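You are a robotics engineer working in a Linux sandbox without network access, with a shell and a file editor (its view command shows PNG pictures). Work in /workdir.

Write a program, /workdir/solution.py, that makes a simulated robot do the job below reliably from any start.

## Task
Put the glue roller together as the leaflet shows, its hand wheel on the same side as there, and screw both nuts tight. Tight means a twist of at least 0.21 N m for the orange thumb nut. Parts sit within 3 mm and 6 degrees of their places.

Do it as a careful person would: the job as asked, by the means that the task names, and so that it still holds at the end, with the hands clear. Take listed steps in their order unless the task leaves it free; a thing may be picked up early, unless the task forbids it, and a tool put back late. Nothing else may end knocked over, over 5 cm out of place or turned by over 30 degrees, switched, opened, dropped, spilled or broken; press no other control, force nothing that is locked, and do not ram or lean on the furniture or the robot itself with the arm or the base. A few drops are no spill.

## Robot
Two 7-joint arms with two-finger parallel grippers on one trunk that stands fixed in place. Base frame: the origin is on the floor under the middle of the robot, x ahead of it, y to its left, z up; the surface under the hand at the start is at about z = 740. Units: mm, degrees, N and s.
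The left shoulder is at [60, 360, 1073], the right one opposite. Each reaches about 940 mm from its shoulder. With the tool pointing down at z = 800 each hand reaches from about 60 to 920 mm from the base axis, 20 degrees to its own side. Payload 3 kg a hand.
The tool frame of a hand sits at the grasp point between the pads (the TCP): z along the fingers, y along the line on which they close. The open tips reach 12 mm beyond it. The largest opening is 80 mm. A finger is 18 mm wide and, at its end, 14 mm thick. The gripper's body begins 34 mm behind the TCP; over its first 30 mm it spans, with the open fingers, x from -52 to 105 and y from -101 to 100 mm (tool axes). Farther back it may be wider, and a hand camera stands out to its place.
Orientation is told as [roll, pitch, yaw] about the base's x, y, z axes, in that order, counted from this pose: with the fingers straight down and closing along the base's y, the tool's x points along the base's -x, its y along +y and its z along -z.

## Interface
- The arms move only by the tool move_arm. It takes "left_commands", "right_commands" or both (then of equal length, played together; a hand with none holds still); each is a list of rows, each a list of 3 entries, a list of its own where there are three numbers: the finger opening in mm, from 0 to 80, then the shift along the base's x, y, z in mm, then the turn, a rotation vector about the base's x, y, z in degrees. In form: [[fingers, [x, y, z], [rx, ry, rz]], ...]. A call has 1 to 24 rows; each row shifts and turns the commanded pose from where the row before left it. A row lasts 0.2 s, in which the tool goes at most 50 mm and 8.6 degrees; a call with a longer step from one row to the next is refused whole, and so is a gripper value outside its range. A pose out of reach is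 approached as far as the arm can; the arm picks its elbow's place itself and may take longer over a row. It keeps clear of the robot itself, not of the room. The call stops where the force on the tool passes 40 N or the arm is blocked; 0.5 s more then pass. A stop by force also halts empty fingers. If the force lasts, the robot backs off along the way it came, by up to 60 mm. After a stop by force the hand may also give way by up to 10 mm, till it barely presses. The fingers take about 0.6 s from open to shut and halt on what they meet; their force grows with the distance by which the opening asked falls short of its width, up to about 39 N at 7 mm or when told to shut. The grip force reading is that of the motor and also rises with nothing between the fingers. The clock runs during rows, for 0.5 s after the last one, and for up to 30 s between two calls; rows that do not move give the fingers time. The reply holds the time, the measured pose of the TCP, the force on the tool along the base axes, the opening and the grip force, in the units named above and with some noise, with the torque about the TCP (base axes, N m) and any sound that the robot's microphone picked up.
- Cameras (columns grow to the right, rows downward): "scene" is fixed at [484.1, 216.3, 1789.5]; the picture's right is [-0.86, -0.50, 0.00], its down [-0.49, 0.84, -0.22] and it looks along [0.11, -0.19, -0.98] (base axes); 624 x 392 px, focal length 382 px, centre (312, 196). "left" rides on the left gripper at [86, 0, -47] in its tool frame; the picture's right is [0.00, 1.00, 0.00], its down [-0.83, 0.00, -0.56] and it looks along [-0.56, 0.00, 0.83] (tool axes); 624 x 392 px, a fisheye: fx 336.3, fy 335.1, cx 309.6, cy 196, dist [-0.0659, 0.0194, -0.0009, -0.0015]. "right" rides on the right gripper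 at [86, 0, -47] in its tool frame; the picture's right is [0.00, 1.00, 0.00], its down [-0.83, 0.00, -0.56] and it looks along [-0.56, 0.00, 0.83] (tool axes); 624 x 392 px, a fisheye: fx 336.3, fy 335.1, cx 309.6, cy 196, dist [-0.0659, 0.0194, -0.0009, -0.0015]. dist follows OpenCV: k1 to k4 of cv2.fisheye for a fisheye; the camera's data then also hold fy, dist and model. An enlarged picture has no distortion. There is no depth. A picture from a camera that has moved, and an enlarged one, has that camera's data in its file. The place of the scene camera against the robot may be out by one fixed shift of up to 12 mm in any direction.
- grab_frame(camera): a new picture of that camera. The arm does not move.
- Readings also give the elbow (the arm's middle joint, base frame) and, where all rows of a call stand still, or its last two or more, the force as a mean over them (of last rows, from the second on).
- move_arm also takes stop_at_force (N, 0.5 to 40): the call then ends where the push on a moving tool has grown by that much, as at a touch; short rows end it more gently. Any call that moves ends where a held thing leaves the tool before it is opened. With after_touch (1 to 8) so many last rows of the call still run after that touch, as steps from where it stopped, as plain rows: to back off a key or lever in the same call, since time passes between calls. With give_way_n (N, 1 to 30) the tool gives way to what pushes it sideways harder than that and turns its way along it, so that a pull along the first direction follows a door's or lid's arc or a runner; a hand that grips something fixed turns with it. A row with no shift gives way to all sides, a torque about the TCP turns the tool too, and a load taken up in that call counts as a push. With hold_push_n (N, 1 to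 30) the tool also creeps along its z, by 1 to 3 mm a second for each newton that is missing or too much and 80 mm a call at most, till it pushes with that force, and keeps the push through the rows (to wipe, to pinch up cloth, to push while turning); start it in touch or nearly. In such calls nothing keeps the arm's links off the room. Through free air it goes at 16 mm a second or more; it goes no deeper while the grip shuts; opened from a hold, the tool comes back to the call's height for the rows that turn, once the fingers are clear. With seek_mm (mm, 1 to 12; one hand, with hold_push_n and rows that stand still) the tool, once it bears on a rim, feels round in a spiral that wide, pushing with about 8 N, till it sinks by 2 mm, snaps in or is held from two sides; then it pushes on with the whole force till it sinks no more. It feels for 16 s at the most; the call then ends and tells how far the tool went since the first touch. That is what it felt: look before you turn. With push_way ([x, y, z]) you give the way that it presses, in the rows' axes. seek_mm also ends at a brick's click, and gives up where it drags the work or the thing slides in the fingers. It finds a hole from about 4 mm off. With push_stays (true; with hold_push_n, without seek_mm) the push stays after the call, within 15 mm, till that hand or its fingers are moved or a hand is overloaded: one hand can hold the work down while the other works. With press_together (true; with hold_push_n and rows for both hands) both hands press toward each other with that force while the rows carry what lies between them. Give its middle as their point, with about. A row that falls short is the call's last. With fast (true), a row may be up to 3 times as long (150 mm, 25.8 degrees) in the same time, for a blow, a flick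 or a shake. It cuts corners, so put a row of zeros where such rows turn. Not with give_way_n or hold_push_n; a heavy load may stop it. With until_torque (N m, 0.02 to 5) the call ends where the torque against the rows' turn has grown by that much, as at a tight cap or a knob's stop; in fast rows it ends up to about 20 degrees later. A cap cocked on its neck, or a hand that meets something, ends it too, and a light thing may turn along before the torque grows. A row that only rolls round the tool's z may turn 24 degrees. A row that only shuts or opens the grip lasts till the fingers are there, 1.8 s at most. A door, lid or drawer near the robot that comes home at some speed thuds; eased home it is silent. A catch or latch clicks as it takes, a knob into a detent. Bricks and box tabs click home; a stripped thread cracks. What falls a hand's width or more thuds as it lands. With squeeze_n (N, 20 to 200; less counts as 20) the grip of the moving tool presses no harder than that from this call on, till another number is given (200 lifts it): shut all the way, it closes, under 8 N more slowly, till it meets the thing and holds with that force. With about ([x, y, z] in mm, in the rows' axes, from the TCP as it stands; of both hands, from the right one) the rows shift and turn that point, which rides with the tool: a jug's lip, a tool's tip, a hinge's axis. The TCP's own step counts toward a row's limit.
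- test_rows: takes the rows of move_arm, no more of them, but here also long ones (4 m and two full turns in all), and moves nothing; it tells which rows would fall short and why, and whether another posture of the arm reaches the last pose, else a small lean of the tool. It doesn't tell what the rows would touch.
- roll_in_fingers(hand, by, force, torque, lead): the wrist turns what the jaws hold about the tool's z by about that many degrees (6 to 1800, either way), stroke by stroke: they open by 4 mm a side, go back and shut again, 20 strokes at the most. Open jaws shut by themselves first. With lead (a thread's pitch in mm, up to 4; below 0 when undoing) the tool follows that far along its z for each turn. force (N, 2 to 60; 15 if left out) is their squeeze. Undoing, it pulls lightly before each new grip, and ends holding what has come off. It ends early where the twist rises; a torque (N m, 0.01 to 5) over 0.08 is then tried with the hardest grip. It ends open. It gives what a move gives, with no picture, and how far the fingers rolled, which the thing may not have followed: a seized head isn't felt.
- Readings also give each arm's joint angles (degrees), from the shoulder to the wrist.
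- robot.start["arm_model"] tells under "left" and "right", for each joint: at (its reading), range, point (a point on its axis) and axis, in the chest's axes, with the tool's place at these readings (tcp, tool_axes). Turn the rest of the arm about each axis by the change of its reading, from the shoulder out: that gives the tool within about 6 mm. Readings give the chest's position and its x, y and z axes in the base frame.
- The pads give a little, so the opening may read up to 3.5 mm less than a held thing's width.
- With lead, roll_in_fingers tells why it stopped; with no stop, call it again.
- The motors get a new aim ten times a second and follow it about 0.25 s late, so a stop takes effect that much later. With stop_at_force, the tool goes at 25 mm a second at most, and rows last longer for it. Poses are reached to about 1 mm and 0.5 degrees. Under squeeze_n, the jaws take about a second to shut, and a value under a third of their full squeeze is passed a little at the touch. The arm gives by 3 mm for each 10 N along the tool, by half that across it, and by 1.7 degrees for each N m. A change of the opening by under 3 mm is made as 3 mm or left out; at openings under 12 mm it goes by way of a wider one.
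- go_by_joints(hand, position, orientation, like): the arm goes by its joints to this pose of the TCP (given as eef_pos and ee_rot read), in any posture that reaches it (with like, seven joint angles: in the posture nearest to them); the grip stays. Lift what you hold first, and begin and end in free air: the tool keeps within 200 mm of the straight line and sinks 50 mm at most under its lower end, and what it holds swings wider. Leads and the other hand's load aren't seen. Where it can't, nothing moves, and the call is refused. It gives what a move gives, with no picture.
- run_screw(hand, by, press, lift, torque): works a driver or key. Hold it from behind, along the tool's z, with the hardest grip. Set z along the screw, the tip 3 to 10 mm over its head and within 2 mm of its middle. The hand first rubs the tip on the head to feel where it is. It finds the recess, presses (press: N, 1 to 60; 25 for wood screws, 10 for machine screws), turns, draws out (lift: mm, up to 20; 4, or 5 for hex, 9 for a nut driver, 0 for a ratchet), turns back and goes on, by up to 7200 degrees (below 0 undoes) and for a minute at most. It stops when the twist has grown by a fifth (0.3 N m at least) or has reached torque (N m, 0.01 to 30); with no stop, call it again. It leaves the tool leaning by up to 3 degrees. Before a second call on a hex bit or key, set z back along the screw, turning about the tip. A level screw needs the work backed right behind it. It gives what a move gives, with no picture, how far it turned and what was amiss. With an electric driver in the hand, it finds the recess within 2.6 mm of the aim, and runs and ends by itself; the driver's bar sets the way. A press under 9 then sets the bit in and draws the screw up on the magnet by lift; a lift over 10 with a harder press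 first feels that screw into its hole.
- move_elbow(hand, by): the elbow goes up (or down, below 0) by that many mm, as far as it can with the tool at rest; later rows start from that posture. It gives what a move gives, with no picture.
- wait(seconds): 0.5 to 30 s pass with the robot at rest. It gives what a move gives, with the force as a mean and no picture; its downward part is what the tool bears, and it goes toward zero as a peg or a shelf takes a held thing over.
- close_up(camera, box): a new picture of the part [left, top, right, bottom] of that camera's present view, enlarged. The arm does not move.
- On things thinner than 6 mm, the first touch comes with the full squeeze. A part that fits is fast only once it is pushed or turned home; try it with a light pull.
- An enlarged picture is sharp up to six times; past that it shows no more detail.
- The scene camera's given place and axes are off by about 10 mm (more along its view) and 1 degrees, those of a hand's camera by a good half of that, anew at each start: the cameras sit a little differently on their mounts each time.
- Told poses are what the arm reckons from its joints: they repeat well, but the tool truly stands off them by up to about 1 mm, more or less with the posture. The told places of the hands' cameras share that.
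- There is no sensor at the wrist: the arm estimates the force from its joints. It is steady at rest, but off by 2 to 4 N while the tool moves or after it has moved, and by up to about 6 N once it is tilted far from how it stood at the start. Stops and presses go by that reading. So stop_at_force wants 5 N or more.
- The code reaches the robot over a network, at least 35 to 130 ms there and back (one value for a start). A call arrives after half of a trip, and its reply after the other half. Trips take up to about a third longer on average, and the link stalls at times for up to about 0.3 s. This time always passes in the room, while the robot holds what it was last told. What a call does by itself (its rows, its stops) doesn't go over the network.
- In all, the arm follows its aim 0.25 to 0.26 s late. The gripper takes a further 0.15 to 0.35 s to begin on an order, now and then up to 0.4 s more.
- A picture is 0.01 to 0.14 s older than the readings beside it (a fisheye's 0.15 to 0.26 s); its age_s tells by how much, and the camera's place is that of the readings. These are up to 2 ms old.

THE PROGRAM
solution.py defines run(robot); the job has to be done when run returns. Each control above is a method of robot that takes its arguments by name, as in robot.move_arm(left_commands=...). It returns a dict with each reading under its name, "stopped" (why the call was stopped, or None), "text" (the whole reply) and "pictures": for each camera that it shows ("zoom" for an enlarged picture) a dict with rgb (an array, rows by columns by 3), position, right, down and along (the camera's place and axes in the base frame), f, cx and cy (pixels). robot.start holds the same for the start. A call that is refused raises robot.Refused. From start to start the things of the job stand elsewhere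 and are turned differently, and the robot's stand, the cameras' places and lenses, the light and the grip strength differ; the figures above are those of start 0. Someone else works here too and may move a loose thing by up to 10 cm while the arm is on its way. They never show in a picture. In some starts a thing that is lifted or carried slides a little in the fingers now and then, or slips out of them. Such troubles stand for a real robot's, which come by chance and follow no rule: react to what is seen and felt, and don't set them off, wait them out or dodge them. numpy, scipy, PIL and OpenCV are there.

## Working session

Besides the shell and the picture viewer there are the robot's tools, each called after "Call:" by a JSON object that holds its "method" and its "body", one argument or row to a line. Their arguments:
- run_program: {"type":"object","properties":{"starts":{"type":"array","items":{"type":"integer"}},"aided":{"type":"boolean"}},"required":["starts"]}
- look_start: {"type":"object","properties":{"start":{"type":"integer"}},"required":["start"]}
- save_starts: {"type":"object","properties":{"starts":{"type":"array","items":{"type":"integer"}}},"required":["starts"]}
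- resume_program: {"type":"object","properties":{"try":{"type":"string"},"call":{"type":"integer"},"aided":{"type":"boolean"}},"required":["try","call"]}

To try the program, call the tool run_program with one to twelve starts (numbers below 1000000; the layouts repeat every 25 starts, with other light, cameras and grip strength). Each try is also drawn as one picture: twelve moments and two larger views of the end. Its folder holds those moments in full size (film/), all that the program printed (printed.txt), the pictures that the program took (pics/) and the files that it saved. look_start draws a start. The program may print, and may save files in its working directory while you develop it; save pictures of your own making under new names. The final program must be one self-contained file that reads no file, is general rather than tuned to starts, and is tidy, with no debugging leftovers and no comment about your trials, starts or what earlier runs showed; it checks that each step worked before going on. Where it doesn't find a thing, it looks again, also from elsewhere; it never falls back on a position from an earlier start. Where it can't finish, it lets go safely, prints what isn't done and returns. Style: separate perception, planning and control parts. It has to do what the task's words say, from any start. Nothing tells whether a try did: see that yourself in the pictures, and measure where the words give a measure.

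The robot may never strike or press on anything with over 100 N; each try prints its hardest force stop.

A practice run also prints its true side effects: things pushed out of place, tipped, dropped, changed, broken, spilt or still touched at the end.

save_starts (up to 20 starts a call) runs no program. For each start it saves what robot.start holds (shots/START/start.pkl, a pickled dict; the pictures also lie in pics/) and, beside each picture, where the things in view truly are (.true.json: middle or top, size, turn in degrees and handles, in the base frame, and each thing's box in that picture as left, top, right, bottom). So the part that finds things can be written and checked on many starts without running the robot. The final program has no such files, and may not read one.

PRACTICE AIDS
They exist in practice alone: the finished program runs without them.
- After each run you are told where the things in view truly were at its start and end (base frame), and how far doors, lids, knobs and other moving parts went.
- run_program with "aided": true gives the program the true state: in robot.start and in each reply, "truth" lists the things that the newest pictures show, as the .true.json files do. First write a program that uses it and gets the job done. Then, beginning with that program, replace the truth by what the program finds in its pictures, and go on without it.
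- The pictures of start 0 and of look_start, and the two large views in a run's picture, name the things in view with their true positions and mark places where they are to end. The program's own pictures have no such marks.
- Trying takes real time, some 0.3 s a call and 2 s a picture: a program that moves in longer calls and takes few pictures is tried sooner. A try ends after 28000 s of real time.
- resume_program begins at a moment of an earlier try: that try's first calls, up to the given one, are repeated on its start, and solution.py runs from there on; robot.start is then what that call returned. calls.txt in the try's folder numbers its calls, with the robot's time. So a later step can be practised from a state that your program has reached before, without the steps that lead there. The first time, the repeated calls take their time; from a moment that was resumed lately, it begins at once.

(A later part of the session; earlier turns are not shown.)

```bash
cd /workdir && wc -l src/*.py && cat src/60_handling.py
```

```text
   287 src/00_geometry.py
   266 src/10_parts.py
   508 src/20_perception.py
   230 src/30_planning.py
   367 src/32_grasps.py
   116 src/34_drag.py
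   131 src/40_control.py
   336 src/50_survey.py
   240 src/60_handling.py
   136 src/70_job.py
  2617 total


# ======================================================================================
# Handling: taking a part, lining it up by sight, putting it in or down
# ======================================================================================
LINED_UP, LEAST_SLIP, SEATED = 0.45, 0.6, 1.7
TOUCH, SLIDING = 6.0, 14.0
THREAD_PITCH, THREAD_LENGTH = 1.0, STUD_TOP - POST_TOP - 8
SNUG, TIGHT = 0.3, 0.24
RIDE_UP, EASING = 0.7, 3.0


def press_on(thing, stance):
    """How far past its place a part is lowered, so that the place bears it before the fingers open."""
    return 0.0 if stance.fall else 1.5 + 0.3 * thing.kind.weight


class Handler:
    def __init__(self, bench):
        self.bench = bench

    def take(self, thing, arm, grasp, stance):
        """Check from just above that the thing still lies there, and grip it."""
        bench, kind, thing.pose = self.bench, thing.kind, stance.rest
        arm.set_fingers(stance.opening)
        bench.travel(arm, backed_off(stance.tool, HOVER))
        picture = arm.photograph(thing.centre, kind.shape.radius + 20)
        match = best_fit(kind, [thing.pose], [picture], ON_TABLE if kind.stands else NEARLY, bench.others(thing),
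                         (1.5, 4))
        tool = stance.tool
        if match.seen > 0.2:
            if match.score < GOOD_SCORE:
                raise Setback(f"the {kind.name} is not where it was")
            place = on_table(match.pose) if kind.stands else Obstacles(bench.others(thing)).rested(kind, match.pose)
            tool, thing.pose = place @ inverse(thing.pose) @ tool, place
        arm.aim = picture.tool
        if not (arm.feel_to(backed_off(tool, 25)) and arm.feel_to(backed_off(tool, 4)) and arm.feel_to(tool, 1.5, 7)):
            if difference(arm.tool, tool)[0] > 2.5:
                arm.feel_to(backed_off(arm.aim, HOVER))
                raise Setback(f"the fingers met something on their way to the {kind.name}")
            arm.follow([backed_off(arm.tool, 0.8)])
        arm.set_fingers(0)
        arm.load, arm.origin = thing, thing.pose
        arm.grasp = Grasp(inverse(thing.pose) @ arm.tool, max(arm.gap, 8) if grasp.rough else grasp.width)
        if not arm.holds():
            self.let_go(arm, stance.opening)
            raise Setback(f"the fingers did not close on the {kind.name}")

    def pick_up(self, thing, transfer):
        arm = transfer.arm
        self.take(thing, arm, transfer.grasp, transfer.take)
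        start = arm.tool
        try:
            if not (arm.follow([shift(z=6) @ arm.aim], 2) and arm.follow([shift(z=HOVER - 6) @ arm.aim], 10)):
                raise Setback(f"the {thing.kind.name} did not come up")
            if not transfer.grasp.rough:
                self.see_load(arm, arm.photograph(apply(arm.tool, 15 * EZ), thing.kind.shape.radius + 25))
        except Setback:
            if arm.gap > 2:
                arm.feel_to(start, 4, TOUCH)
                self.let_go(arm, min(arm.gap + 8, transfer.take.opening))
            raise

    def see_load(self, arm, picture, least_slip=0.0):
        """Note how the part sits between the pads, where it may have slid or swung."""
        thing, blockers = arm.load, self.bench.others()
        arm.check_hold()
        spread = np.r_[2.0, 2.0, 2.0, np.where(np.abs(arm.grasp.tool[:3, 1]) > 0.7, 3.0, 0.25)]
        in_hand = inverse(arm.grasp.squared().tool)
        match = best_fit(thing.kind, [picture.tool @ in_hand], [picture], spread, blockers)
        if match.score < FAIR_SCORE:
            slips = itertools.product((0, -5, 5), (0, 5, 10), (0, -10, 10, -22, 22))
            starts = [picture.tool @ shift(x, 0, z) @ turn(EY, angle) @ in_hand for x, z, angle in slips]
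            match = best_fit(thing.kind, [match.pose] + starts, [picture], spread, blockers, (2.0,))
        if match.score < GOOD_SCORE:
            raise Setback(f"the {thing.kind.name} is not in the fingers as it should be")
        thing.pose = picture.tool @ inverse(arm.grasp.tool)
        if picture.apparent_move(thing.solids.corners, thing.pose, match.pose) > least_slip:
            thing.pose, arm.grasp = match.pose, Grasp(inverse(match.pose) @ picture.tool, arm.grasp.width)

    def misfit(self, arm, wanted):
        """The move that would bring the held part to the wanted pose in the frame."""
        picture = arm.photograph(apply(arm.tool, 25 * EZ), 75)
        self.see_load(arm, picture, LEAST_SLIP)
        return self.bench.see_frame(picture, [arm.load]) @ wanted @ inverse(arm.load.pose)

    def line_up(self, arm, step):
        """Bring the held part over its seat, correcting by sight; give the stance and the way left to go."""
        bench, thing, planned = self.bench, arm.load, None
        for count in range(7):
            if planned is None or max(difference(planned.tool, arm.grasp.tool) / np.array([1.5, 3])) > 1:
                planned, stance = arm.grasp, plan_leaving(arm, arm.grasp, seat_site(step, bench.frame, bench.others()))
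                if stance is None:
                    raise Setback(f"the {thing.kind.name} can't go in as it is held")
                entry = inverse(bench.frame.pose) @ shift(z=step.entry) @ stance.rest
                bench.travel(arm, raised(shift(z=step.entry) @ stance.rest @ planned.tool, arm.bodies()))
                move = self.misfit(arm, entry)
                continue
            goal = move @ arm.aim
            if not arm.follow([shift(z=max(arm.aim[2, 3] - goal[2, 3], 0)) @ goal], 5) or not arm.feel_to(goal):
                raise Setback(f"the {thing.kind.name} met something above its place")
            move = self.misfit(arm, entry)
            corners = apply(thing.pose, thing.solids.corners)
            lower = corners[corners[:, 2] < corners[:, 2].min() + 8]
            misses = (apply(move, lower) - lower) @ bench.frame.pose[:3, :2]
            miss = max(np.abs(misses).max() / (1 + thing.kind.shape.radius // 40), 0.7 * abs(misses[:, 0].mean()))
            if miss < LINED_UP + 0.06 * count:
                return stance, thing.pose[2, 3] - (move @ thing.pose)[2, 3] + step.entry - stance.fall
        raise Setback(f"the {thing.kind.name} could not be lined up")

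    def lower(self, arm, depth, beyond, force=TOUCH, aside=np.zeros(3)):
        """Sink by that much and a little more, slowly at both ends; give how much of the depth is left."""
        start, level, end = arm.aim, arm.tool[2, 3] - depth, depth + beyond
        in_slot = max(force, SLIDING) if depth > 30 else force
        for until, step, limit in ((min(end, 7), 1.0, force), (depth - 3, 4.0, in_slot), (end, 1.0, in_slot)):
            goal = pose(aside * (until > 7) - until * EZ) @ start
            if goal[2, 3] < arm.aim[2, 3] - 0.2 and not arm.feel_to(goal, step, limit):
                break
        else:
            if not beyond and arm.tool[2, 3] > level + 1:
                arm.feel_to(shift(z=level - arm.tool[2, 3]) @ arm.aim, 1.0, force)
        return arm.tool[2, 3] - level

    def let_go(self, arm, opening):
        arm.set_fingers(opening)
        arm.load = None
        if not arm.feel_to(backed_off(arm.aim, HOVER)):
            raise Setback("the fingers caught on their way out")

    def put_in(self, arm, step):
        """Lower the held part onto its seat; where it sticks, draw it back and line it up anew."""
        thing = arm.load
        for count in range(4):
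            stance, depth = self.line_up(arm, step)
            start, aside = arm.tool, (1 + count / 2) * step.aside * self.bench.frame.pose[:3, 0]
            left = self.lower(arm, depth, press_on(thing, stance), TOUCH + 1 + 2.5 * count, aside)
            if SEATED < left < 6:
                left -= arm.feel_for_seat()
            arm.check_hold()
            if left < SEATED:
                self.let_go(arm, stance.opening)
                thing.pose = stance.rest
                return
            arm.feel_to(start, 3, 20)
        raise Setback(f"the {thing.kind.name} sticks on its way in")

    def set_on_stud(self, arm, step):
        _, depth = self.line_up(arm, step)
        if np.linalg.norm(arm.grasp.tool[:2, 3]) > 1.5:
            raise Setback("the thumb nut is not in the middle of the fingers")
        if abs(self.lower(arm, depth, 0.0) - THREAD_LENGTH + 0.5) > 1.8 or not arm.holds():
            raise Setback("the thumb nut did not come to rest on its stud")

    def screw_down(self, arm, thing, step):
        """Turn a nut that stands on its stud, between the fingers, till it is down on the bar and tight."""
        by = 450.0
        for _ in range(8):
            arm.screw(by=by, lead=THREAD_PITCH, torque=SNUG)
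            arm.load = None
            height = self.centre_on_nut(arm, thing, step)
            for _ in range(2 * (height < 1.3)):
                if (twist := self.tighten(arm, thing)) > TIGHT:
                    print(f"A thumb nut is tight: it bore {twist:.2f} N m.")
                    return self.let_go(arm, arm.opening)
            by = min(360 * max(height + 0.7, 0.5) / THREAD_PITCH, 1800)
        raise Setback("the thumb nut does not get tight")

    def tighten(self, arm, thing):
        """Turn a nut with the hardest grip till the pads, having lain flat on it, ride up its knurls.
        Give the twist that this took, or 0 if the nut turned freely all the way."""
        start, opening = arm.aim, arm.opening
        stroke = plan_stroke(arm, Obstacles(self.bench.others(thing)))
        if not (stroke and arm.follow(stroke[:1])):
            raise Setback("the hand has no room to turn the thumb nut")
        arm.set_fingers(0)
        first_gap, gaps, loaded, ridden_up = arm.gap, [], [], False
        while len(gaps) + 1 < len(stroke) and not ridden_up and arm.follow([stroke[len(gaps) + 1]]):
            gaps.append(arm.gap)
            loaded.append(arm.moment[2])
            ridden_up = min(gaps) < first_gap + 0.1 and arm.gap > min(gaps) + RIDE_UP
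        arm.set_fingers(opening)
        idle = []
        for tool in stroke[:len(gaps)][:-5:-1]:
            arm.follow([tool])
            idle.append(arm.moment[2])
        arm.follow([start])
        return np.mean(loaded[-4:]) - np.mean(idle) if ridden_up else 0.0

    def centre_on_nut(self, arm, thing, step):
        """Bring the open fingers squarely round a nut on its stud; give its height over the bar."""
        picture = arm.photograph(apply(arm.tool, 20 * EZ), 65)
        seat = self.bench.see_frame(picture) @ step.seat
        match = fit_at_seat(step, seat, [picture], self.bench.others(thing))
        if match.score < GOOD_SCORE or not sits_at(NUT, match.pose, seat):
            thing.step = None
            raise Setback("the thumb nut is not on its stud")
        thing.pose, thing.step, arm.aim = match.pose, step, picture.tool
        height = match.pose[2, 3] - seat[2, 3]
        level = align(picture.tool[:3, 2], -EZ) @ picture.tool
        arm.follow([pose(apply(seat, (0, 0, height + arm.grasp.tool[2, 3])), level[:3, :3])], 3)
        return height

    def put_down(self, arm, sites):
        """Set the held part down on the first of these sites that allows it."""
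        thing = arm.load
        for site in sites:
            stance = plan_leaving(arm, arm.grasp, site)
            if stance and plan_route(arm, site.obstacles, shift(z=15) @ stance.tool):
                break
        else:
            raise Setback(f"there is no room to put the {thing.kind.name} down")
        self.bench.travel(arm, shift(z=15) @ stance.tool)
        arm.check_hold()
        self.lower(arm, 15.0, press_on(thing, stance))
        thing.pose = stance.rest
        self.let_go(arm, stance.opening)

    def slide(self, thing, arm, grasp, stance, move):
        """Draw a part along, in a grasp or, without one, under the shut fingers."""
        if grasp:
            self.take(thing, arm, grasp, stance)
            arm.load = None
        else:
            arm.set_fingers(0)
            self.bench.travel(arm, shift(z=17) @ stance.tool)
            self.lower(arm, 15.0, 5.0)
        arm.follow([pose(move) @ arm.aim], 4, stop_at_force=20)
        thing.pose = pose(move) @ thing.pose
        self.let_go(arm, stance.opening)

    def drag(self, arm, grasp, stance, poses):
        """Slide the frame through these poses, bearing some of its weight so that it glides."""
        self.take(self.bench.frame, arm, grasp, stance)
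        arm.load, start = None, arm.aim[:3, 3] + EASING * EZ
        arm.follow([pose(start - (poses[0] @ grasp.tool)[:3, 3]) @ place @ grasp.tool for place in poses], 5.0,
                   stop_at_force=32)
        arm.follow([shift(z=start[2] - EASING - arm.aim[2, 3]) @ arm.aim])
        self.bench.set_frame(arm.tool @ inverse(arm.grasp.tool))
        self.let_go(arm, stance.opening)
        self.bench.measure_frame(arm, 3)
```

```bash
cd /workdir && cat src/70_job.py && cat hooks.py ex_job.py res.py
```

```text
# ======================================================================================
# The job
# ======================================================================================
class Job:
    def __init__(self, robot):
        self.bench = Bench(robot)
        self.handler = Handler(self.bench)
        self.handled, self.tried = None, []
        self.steps_left = list(STEPS)

    def do(self):
        self.persist(self.bench.survey, 3)
        self.persist(self.bring_frame_near, 8)
        for step in STEPS:
            self.persist(partial(self.advance, step), 10)
            self.steps_left.remove(step)

    def withdraw(self):
        """Set down whatever is held, and take the hands away."""
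        for action in (self.free_hands, *(partial(self.bench.park, arm) for arm in self.bench.arms)):
            try:
                action()
            except Setback as setback:
                print(f"Setback: {setback}.")

    def persist(self, action, tries):
        """Repeat an action till it says that it is done, putting things straight after each setback."""
        self.tried, upset = [], False
        for _ in range(tries):
            try:
                if upset:
                    self.recover()
                upset = False
                if action():
                    return
            except Setback as setback:
                print(f"Setback: {setback}.")
                upset = True
        raise Hopeless("too many tries")

    def recover(self):
        self.free_hands()
        self.bench.forget(self.handled)
        self.handled = None
        for arm in self.bench.arms:
            self.bench.park(arm)
        if self.bench.all_of(FRAME):
            self.bench.check_frame()

    def free_hands(self):
        bench = self.bench
        for arm in bench.arms:
            arm.settle()
            if arm.load and arm.gap > 2:
                self.handler.put_down(arm, refuges(arm, bench.others()))
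            elif arm.load:
                arm.load.pose, arm.load = arm.tool, None

    def arm_for(self, *kinds):
        things = self.bench.all_of(*kinds) or [self.bench.frame]
        return self.bench.nearest_arm(np.mean([thing.centre for thing in things], 0))

    def bring_frame_near(self):
        """Give the frame one pull toward the robot; True once no pull helps any more."""
        bench = self.bench
        pull = Dragging(bench.frame, bench.others(bench.frame), self.arm_for(NUT, BAR, CAP),
                        self.arm_for(STEEL, RUBBER)).plan()
        if pull:
            self.handler.drag(*pull)
        return pull is None

    def advance(self, step):
        """Take a part to its seat or, where that can't be done in one go, to a better place; True once it is in."""
        bench, handler, things = self.bench, self.handler, self.bench.parts_for(step)
        if things[0].step:
            return step.kind is not NUT or self.finish_nut(things[0])
        grasps = wary_of(self.tried, step.kind, grasps_of(step.kind))
        plans = {thing: plan_transfer(bench.arms, grasps, lying_site(thing, bench.others(thing)),
                                      seat_site(step, bench.frame, bench.others(thing))) for thing in things}
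        thing = self.handled = min(plans, key=lambda thing: plans[thing].cost if plans[thing] else np.inf)
        if plans[thing] is None:
            self.restage(thing, step)
            return False
        arm = plans[thing].arm
        self.tried.append(plans[thing].grasp)
        handler.pick_up(thing, plans[thing])
        if step.kind is NUT:
            handler.set_on_stud(arm, step)
            handler.screw_down(arm, thing, step)
            return True
        handler.put_in(arm, step)
        if bench.inspect(arm, thing, step) <= GOOD_SCORE:
            raise Setback(f"the {step.kind.name} is not to be seen at its seat")
        return thing.step is step

    def finish_nut(self, thing):
        """Go back to a nut that is on its thread but not yet tight."""
        site = lying_site(thing, self.bench.others(thing))
        site.most_lean = 4.0
        plan = plan_transfer(self.bench.arms, grasps_of(NUT), site, site)
        if plan is None:
            raise Setback("the thumb nut is out of reach")
        self.handler.take(thing, plan.arm, plan.grasp, plan.take)
        plan.arm.load = None
        self.handler.screw_down(plan.arm, thing, thing.step)
        return True

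    def restage(self, thing, step):
        bench, handler, others = self.bench, self.handler, self.bench.others(thing)
        if plan := plan_restaging(bench.arms, thing, others, bench.frame.pose @ step.seat, self.tried):
            transfer, site = plan
            self.tried.append(transfer.grasp)
            handler.pick_up(thing, transfer)
            handler.put_down(transfer.arm, [site])
        elif plan := plan_sliding(bench.arms, thing, others, self.tried):
            arm, grasp, stance, move = plan
            self.tried += [grasp] if grasp else []
            handler.slide(thing, arm, grasp, stance, move)
        else:
            raise Setback(f"there is no way to take the {thing.kind.name}")
        bench.forget(thing)


def run(robot):
    job = Job(robot)
    try:
        job.do()
    except Exception as reason:
        print(f"Giving up: {reason}.")
    job.withdraw()
    if job.steps_left:
        print("Not done: " + ", ".join(step.kind.name for step in job.steps_left) + ".")
    else:
        print("The glue roller is put together and both nuts are tight.")
# ---- development hooks (never in the final file)
import pickle as _pickle, time as _time, sys as _sys, traceback as _tb
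np.set_printoptions(precision=1, suppress=True, linewidth=200)
_LOG = dict(pictures=[], events=[], truth={})
_T0 = _time.time()
if __name__ != 'lib': _sys.stdout = open('log.txt', 'w', buffering=1)
_STATE = dict(calls=0, time=0.0)
def _show(T): return f'{T[:3,3]} {Rotation.from_matrix(T[:3,:3]).as_euler("xyz",degrees=True)}'
class _Spy:
    def __init__(s, robot):
        s._r = robot; s.start = robot.start; s.Refused = robot.Refused; s._note(robot.start)
        s.start = dict(s.start); s.start['pictures'] = dict(s.start.get('pictures') or {})
        for side in ('left', 'right'): s.start['pictures'].setdefault(side, dict(f=1, cx=0, cy=0, position=[0, 0, 0], right=[1, 0, 0], down=[0, 1, 0], along=[0, 0, 1]))
    def _note(s, r):
        for t in r.get('truth', []) or []:
            _LOG['truth'][(t['name'], tuple(t['centre']))] = (_STATE['calls'], t)
    def __getattr__(s, n):
        f = getattr(s._r, n)
        def g(**k):
            r = f(**k); _STATE['calls'] += 1; _STATE['time'] = r.get('time', _STATE['time']); s._note(r)
            if n == 'go_by_joints': _say('UNWIND')
            if r.get('stopped'): _say('STOPPED', n, r['stopped'][:150].replace('the force on the tool changed by as much as was asked; the commanded pose now lies on the row', 'touch|').split('|')[0])
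            for l in r['text'].split('\n'):
                if n == 'move_elbow' or 'joints allow' in l or not l.strip() or l[:30] in (r.get('stopped') or ''): continue
                if ': ' not in l[:26] and n != 'close_up' or 'sound' in l or 'reach' in l: _say('   TEXT', l[:400])
            return r
        return g
_photograph = Arm.photograph
def _photo(self, point, radius):
    p = _photograph(self, point, radius); p.number = len(_LOG['pictures'])
    _LOG['pictures'].append(dict(call=_STATE['calls'], side=self.side, told=p.told, tool=p.tool, gap=self.gap, focal=p.focal, middle=p.middle,
        point=np.array(point), radius=radius, correction=self.camera.correction.copy(), certainty=self.camera.certainty.copy(), aim=self.aim, read=self.tool, mount=self.camera.mount, cast=self.camera.cast))
    return p
Arm.photograph = _photo
_fit, _search, _calibrate = fit, search, calibrate
_DEPTH = [0]
def _record(what, kind, m, pictures, **k):
    _LOG['events'].append(dict(what=what, kind=kind.name, pose=m.pose.copy(), score=m.score, seen=m.seen, tint=m.tint, pictures=[p.number for p in pictures], **k))
    _say(f'  {what} {kind.name} p{[p.number for p in pictures]} {m.score:.2f} seen {m.seen:.2f} tint {m.tint:.2f} {_show(m.pose)}', k.get('note', ''))
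def fit(kind, start, pictures, *a, **k):
    m = _fit(kind, start, pictures, *a, **k)
    if not _DEPTH[0]:
        d = inverse(start) @ m.pose
        _record('fit', kind, m, pictures, start=start.copy(), note=f'moved {d[:3,3]} {rotation_vector(d)}')
    return m
def search(kind, seeds, pictures, *a, **k):
    _DEPTH[0] += 1
    try: m = _search(kind, seeds, pictures, *a, **k)
    finally: _DEPTH[0] -= 1
    _record('search', kind, m, pictures, seeds=np.array(seeds))
    return m
_best_fit = best_fit
def best_fit(kind, starts, pictures, *a, **k):
    _DEPTH[0] += 1
    try: m = _best_fit(kind, starts, pictures, *a, **k)
    finally: _DEPTH[0] -= 1
    d = inverse(starts[0]) @ m.pose
    _record('best', kind, m, pictures, start=starts[0].copy(), note=f'n{len(starts)} moved {d[:3,3]} {rotation_vector(d)}')
    return m
def calibrate(pictures, *a):
    m = _calibrate(pictures, *a); c = pictures[0].camera; sd = np.sqrt(np.diag(np.linalg.inv(c.certainty)))
    _say('calibrated', c.correction[:3, 3], rotation_vector(c.correction), 'sd', sd[:3], np.degrees(sd[3:]), 'cast', 100 * c.cast)
    return m
_patches_in = Bench.patches_in
def _pi(self, tiles):
    r = _patches_in(self, tiles); pictures = [t.pictures[0] for t in tiles]
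    _LOG['events'].append(dict(what='patches', pictures=[p.number for p in pictures], things=[(t.kind.name, t.pose.copy()) for t in self.others()]))
    _say('patches', ' | '.join(f'{p.colour} {p.centre[0]:.0f},{p.centre[1]:.0f} a{p.area:.0f}' for p in r))
    return r
Bench.patches_in = _pi
def _dump(bench):
    _LOG['things'] = [(t.kind.name, t.pose, STEPS.index(t.step) if t.step else None) for t in bench.things]
    _LOG['cameras'] = {a.side: (a.camera.correction, a.camera.certainty, a.camera.mount) for a in bench.arms}
    _pickle.dump(_LOG, open('log.pkl', 'wb'))
_STATES = {}
def _state(bench, name):
    _STATES[name] = dict(call=_STATE['calls'], things=[(t.kind.name, t.pose.copy(), STEPS.index(t.step) if t.step else None) for t in bench.things],
        arms={a.side: dict(camera=dict(a.camera.__dict__), aim=a.aim, opening=a.opening, load=bench.things.index(a.load) if a.load else None,
              grasp=a.grasp and (a.grasp.tool, a.grasp.width), origin=a.origin) for a in bench.arms})
    _LOG['states'] = _STATES; _LOG.setdefault('first', _STATES[name]['things']); _say('STATE', name, 'rss', __import__('resource').getrusage(0).ru_maxrss // 1024); _dump(bench)
def _restore(bench, blob):
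    import base64
    s = _pickle.loads(base64.b64decode(blob)); kinds = {k.name: k for k in (FRAME, LEAFLET, *BOARDS, *PARTS)}
    bench.things = [Thing(kinds[n], T, STEPS[k] if k is not None else None) for n, T, k in s['things']]; _STATE['calls'] = s['call']
    for a in bench.arms:
        d = s['arms'][a.side]; a.camera.__dict__.update(d['camera']); a.aim, a.opening = (d['aim'], d['opening']) if d['aim'] is not None else (a.aim, a.opening)
        a.load = bench.things[d['load']] if d['load'] is not None else None; a.grasp = d['grasp'] and Grasp(*d['grasp']); a.origin = d.get('origin')
def _wrap(cls, name, before=None, after=None):
    f = getattr(cls, name)
    def g(*a, **k):
        if before: _say(name, before(*a, **k))
        r = f(*a, **k)
        try:
            if after: _say(name, '->', after(r, *a, **k))
        except Exception as e: _say('hook', name, e)
        return r
    setattr(cls, name, g)
def _lean(T): return f'{angle_between(T[:3,2],-EZ):.0f}'
_wrap(Handler, 'take', lambda s, t, arm, g, st: f'{t.kind.name} {t.centre} {arm.side} w{g.width:.0f} tcp{g.tool[:3,3]} lean {_lean(st.tool)} open {st.opening:.0f} cost {g.cost:.1f}+{st.cost:.1f}',
      lambda r, s, t, arm, g, st: f'gap {arm.gap} F{arm.force} M{arm.moment} tcp{arm.grasp.tool[:3,3]}')
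_wrap(Handler, 'pick_up', None, lambda r, s, t, p: f'gap {p.arm.gap} F{p.arm.force} M{p.arm.moment} tcp{p.arm.grasp.tool[:3,3]} {rotation_vector(p.arm.grasp.tool @ DOWN)} x{t.pose[:3,0]}')
_wrap(Handler, 'line_up', None, lambda r, s, arm, step: f'{step.kind.name} lean {_lean(r[0].tool)} fall {r[0].fall:.1f} open {r[0].opening:.0f} cost {r[0].cost:.1f} depth {r[1]:.1f}')
_wrap(Handler, 'put_down', lambda s, arm, st: arm.load.kind.name, lambda r, s, arm, st: f'{arm.tool[:3,3]}')
_wrap(Handler, 'misfit', None, lambda m, s, arm, *a: f'{apply(m, arm.load.centre) - arm.load.centre} {rotation_vector(m)}')
_wrap(Handler, 'lower', None, lambda r, s, arm, d, *a: f'{d:.1f} left {r:.1f} F{arm.force}')
_wrap(Handler, 'drag', lambda s, arm, g, st, poses: f'{flat(poses[0])} to {flat(poses[-1])}', lambda r, s, *a: f'{flat(s.bench.frame.pose)}')
_wrap(Handler, 'slide', lambda s, t, arm, g, st, move: f'{t.kind.name} {t.centre} {move} lean {_lean(st.tool)} {"tow" if g else "rake"}')
_wrap(Handler, 'tighten', None, lambda r, *a: f'{r:.2f}')
_wrap(Handler, 'centre_on_nut', None, lambda r, *a: f'{r:.1f}')
_wrap(Arm, 'screw', None, lambda r, s, **k: f"{k['by']:.0f} {k['torque']} " + ' '.join(l for l in s.report.split('\n') if l.startswith(('fingers rolled', 'strokes'))) + f' F{s.force}')
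_wrap(Bench, 'inspect', None, lambda r, s, arm, t, step: f'{t.kind.name} {t.step is step} {r:.2f}')
_wrap(Arm, 'feel_for_seat', None, lambda r, s: f'{r:.1f} {s.stopped[:90]}')
_send = Arm._send
def _snd(self, rows, **o):
    r = _send(self, rows, **o)
    with open('moves.txt', 'a') as f:
        print(_STATE['calls'], self.side[0], len(rows), np.sum([x[1] for x in rows], 0).round(1), np.sum([x[2] for x in rows], 0).round(1), 'open', round(rows[-1][0]), o, '| at', self.tool[:3, 3], 'lag', (self.tool[:3, 3] - self.aim[:3, 3]).round(1),
              rotation_vector(self.tool @ inverse(self.aim)).round(1), 'F', self.force, 'M', self.moment, self.moment[2], 'gap', self.gap, 'q', self.joints.round().astype(int), (self.stopped or '')[:20], file=f)
    return r
Arm._send = _snd
def run(robot):
    job = Job(_Spy(robot)); bench = job.bench
    try:
        if '_BLOB' in globals(): _restore(bench, _BLOB)
        else: job.persist(bench.survey, 3)
        _state(bench, 'surveyed')
        if not any(t.step for t in bench.things): job.persist(job.bring_frame_near, 8)
        _state(bench, 'dragged')
        for k, step in enumerate(STEPS):
            if not any(t.step is step for t in bench.things):
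                job.persist(partial(job.advance, step), 10 if '_BLOB' not in globals() else 6)
                _state(bench, f'step{k}')
            job.steps_left.remove(step)
    except Exception:
        _tb.print_exc(file=_sys.stdout, limit=-3)
    try: job.withdraw()
    except Exception: _tb.print_exc(file=_sys.stdout, limit=-3)
    _dump(bench)
    _say('left', len(job.steps_left))
"""res.py RUN STATE files...: build with that state embedded. STATE 'end:CALL[:k]' takes the last dump, with step k done"""
import sys,pickle,base64,glob,subprocess
d=(glob.glob(f'/workdir/runs/{sys.argv[1]}') or sorted(glob.glob(f'/workdir/runs/{sys.argv[1]}*')))[-1];log=pickle.load(open(d+'/log.pkl','rb'))
if sys.argv[2].startswith('end'):
    from lib import *
    a=sys.argv[2].split(':');s=list(log['states'].values())[-1];s['call']=int(a[1]);T=s['things']=list(log['things'])
    for v in s['arms'].values(): v['aim']=None
    for k in map(int,a[2:]):
        seat=[t[1] for t in T if t[0]=='frame'][0]@STEPS[k].seat
        i=min((i for i,t in enumerate(T) if t[0]==STEPS[k].kind.name),key=lambda i:difference(T[i][1],seat)[0]);T[i]=(T[i][0],seat,k)
else: s=log['states'][sys.argv[2]]
open('/workdir/tmp/blob.py','w').write(f'_BLOB = {base64.b64encode(pickle.dumps(s))!r}\n')
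subprocess.run(['python3','build.py','hooks.py','tmp/blob.py']+sys.argv[3:]);print(d,'call',s['call'])
```

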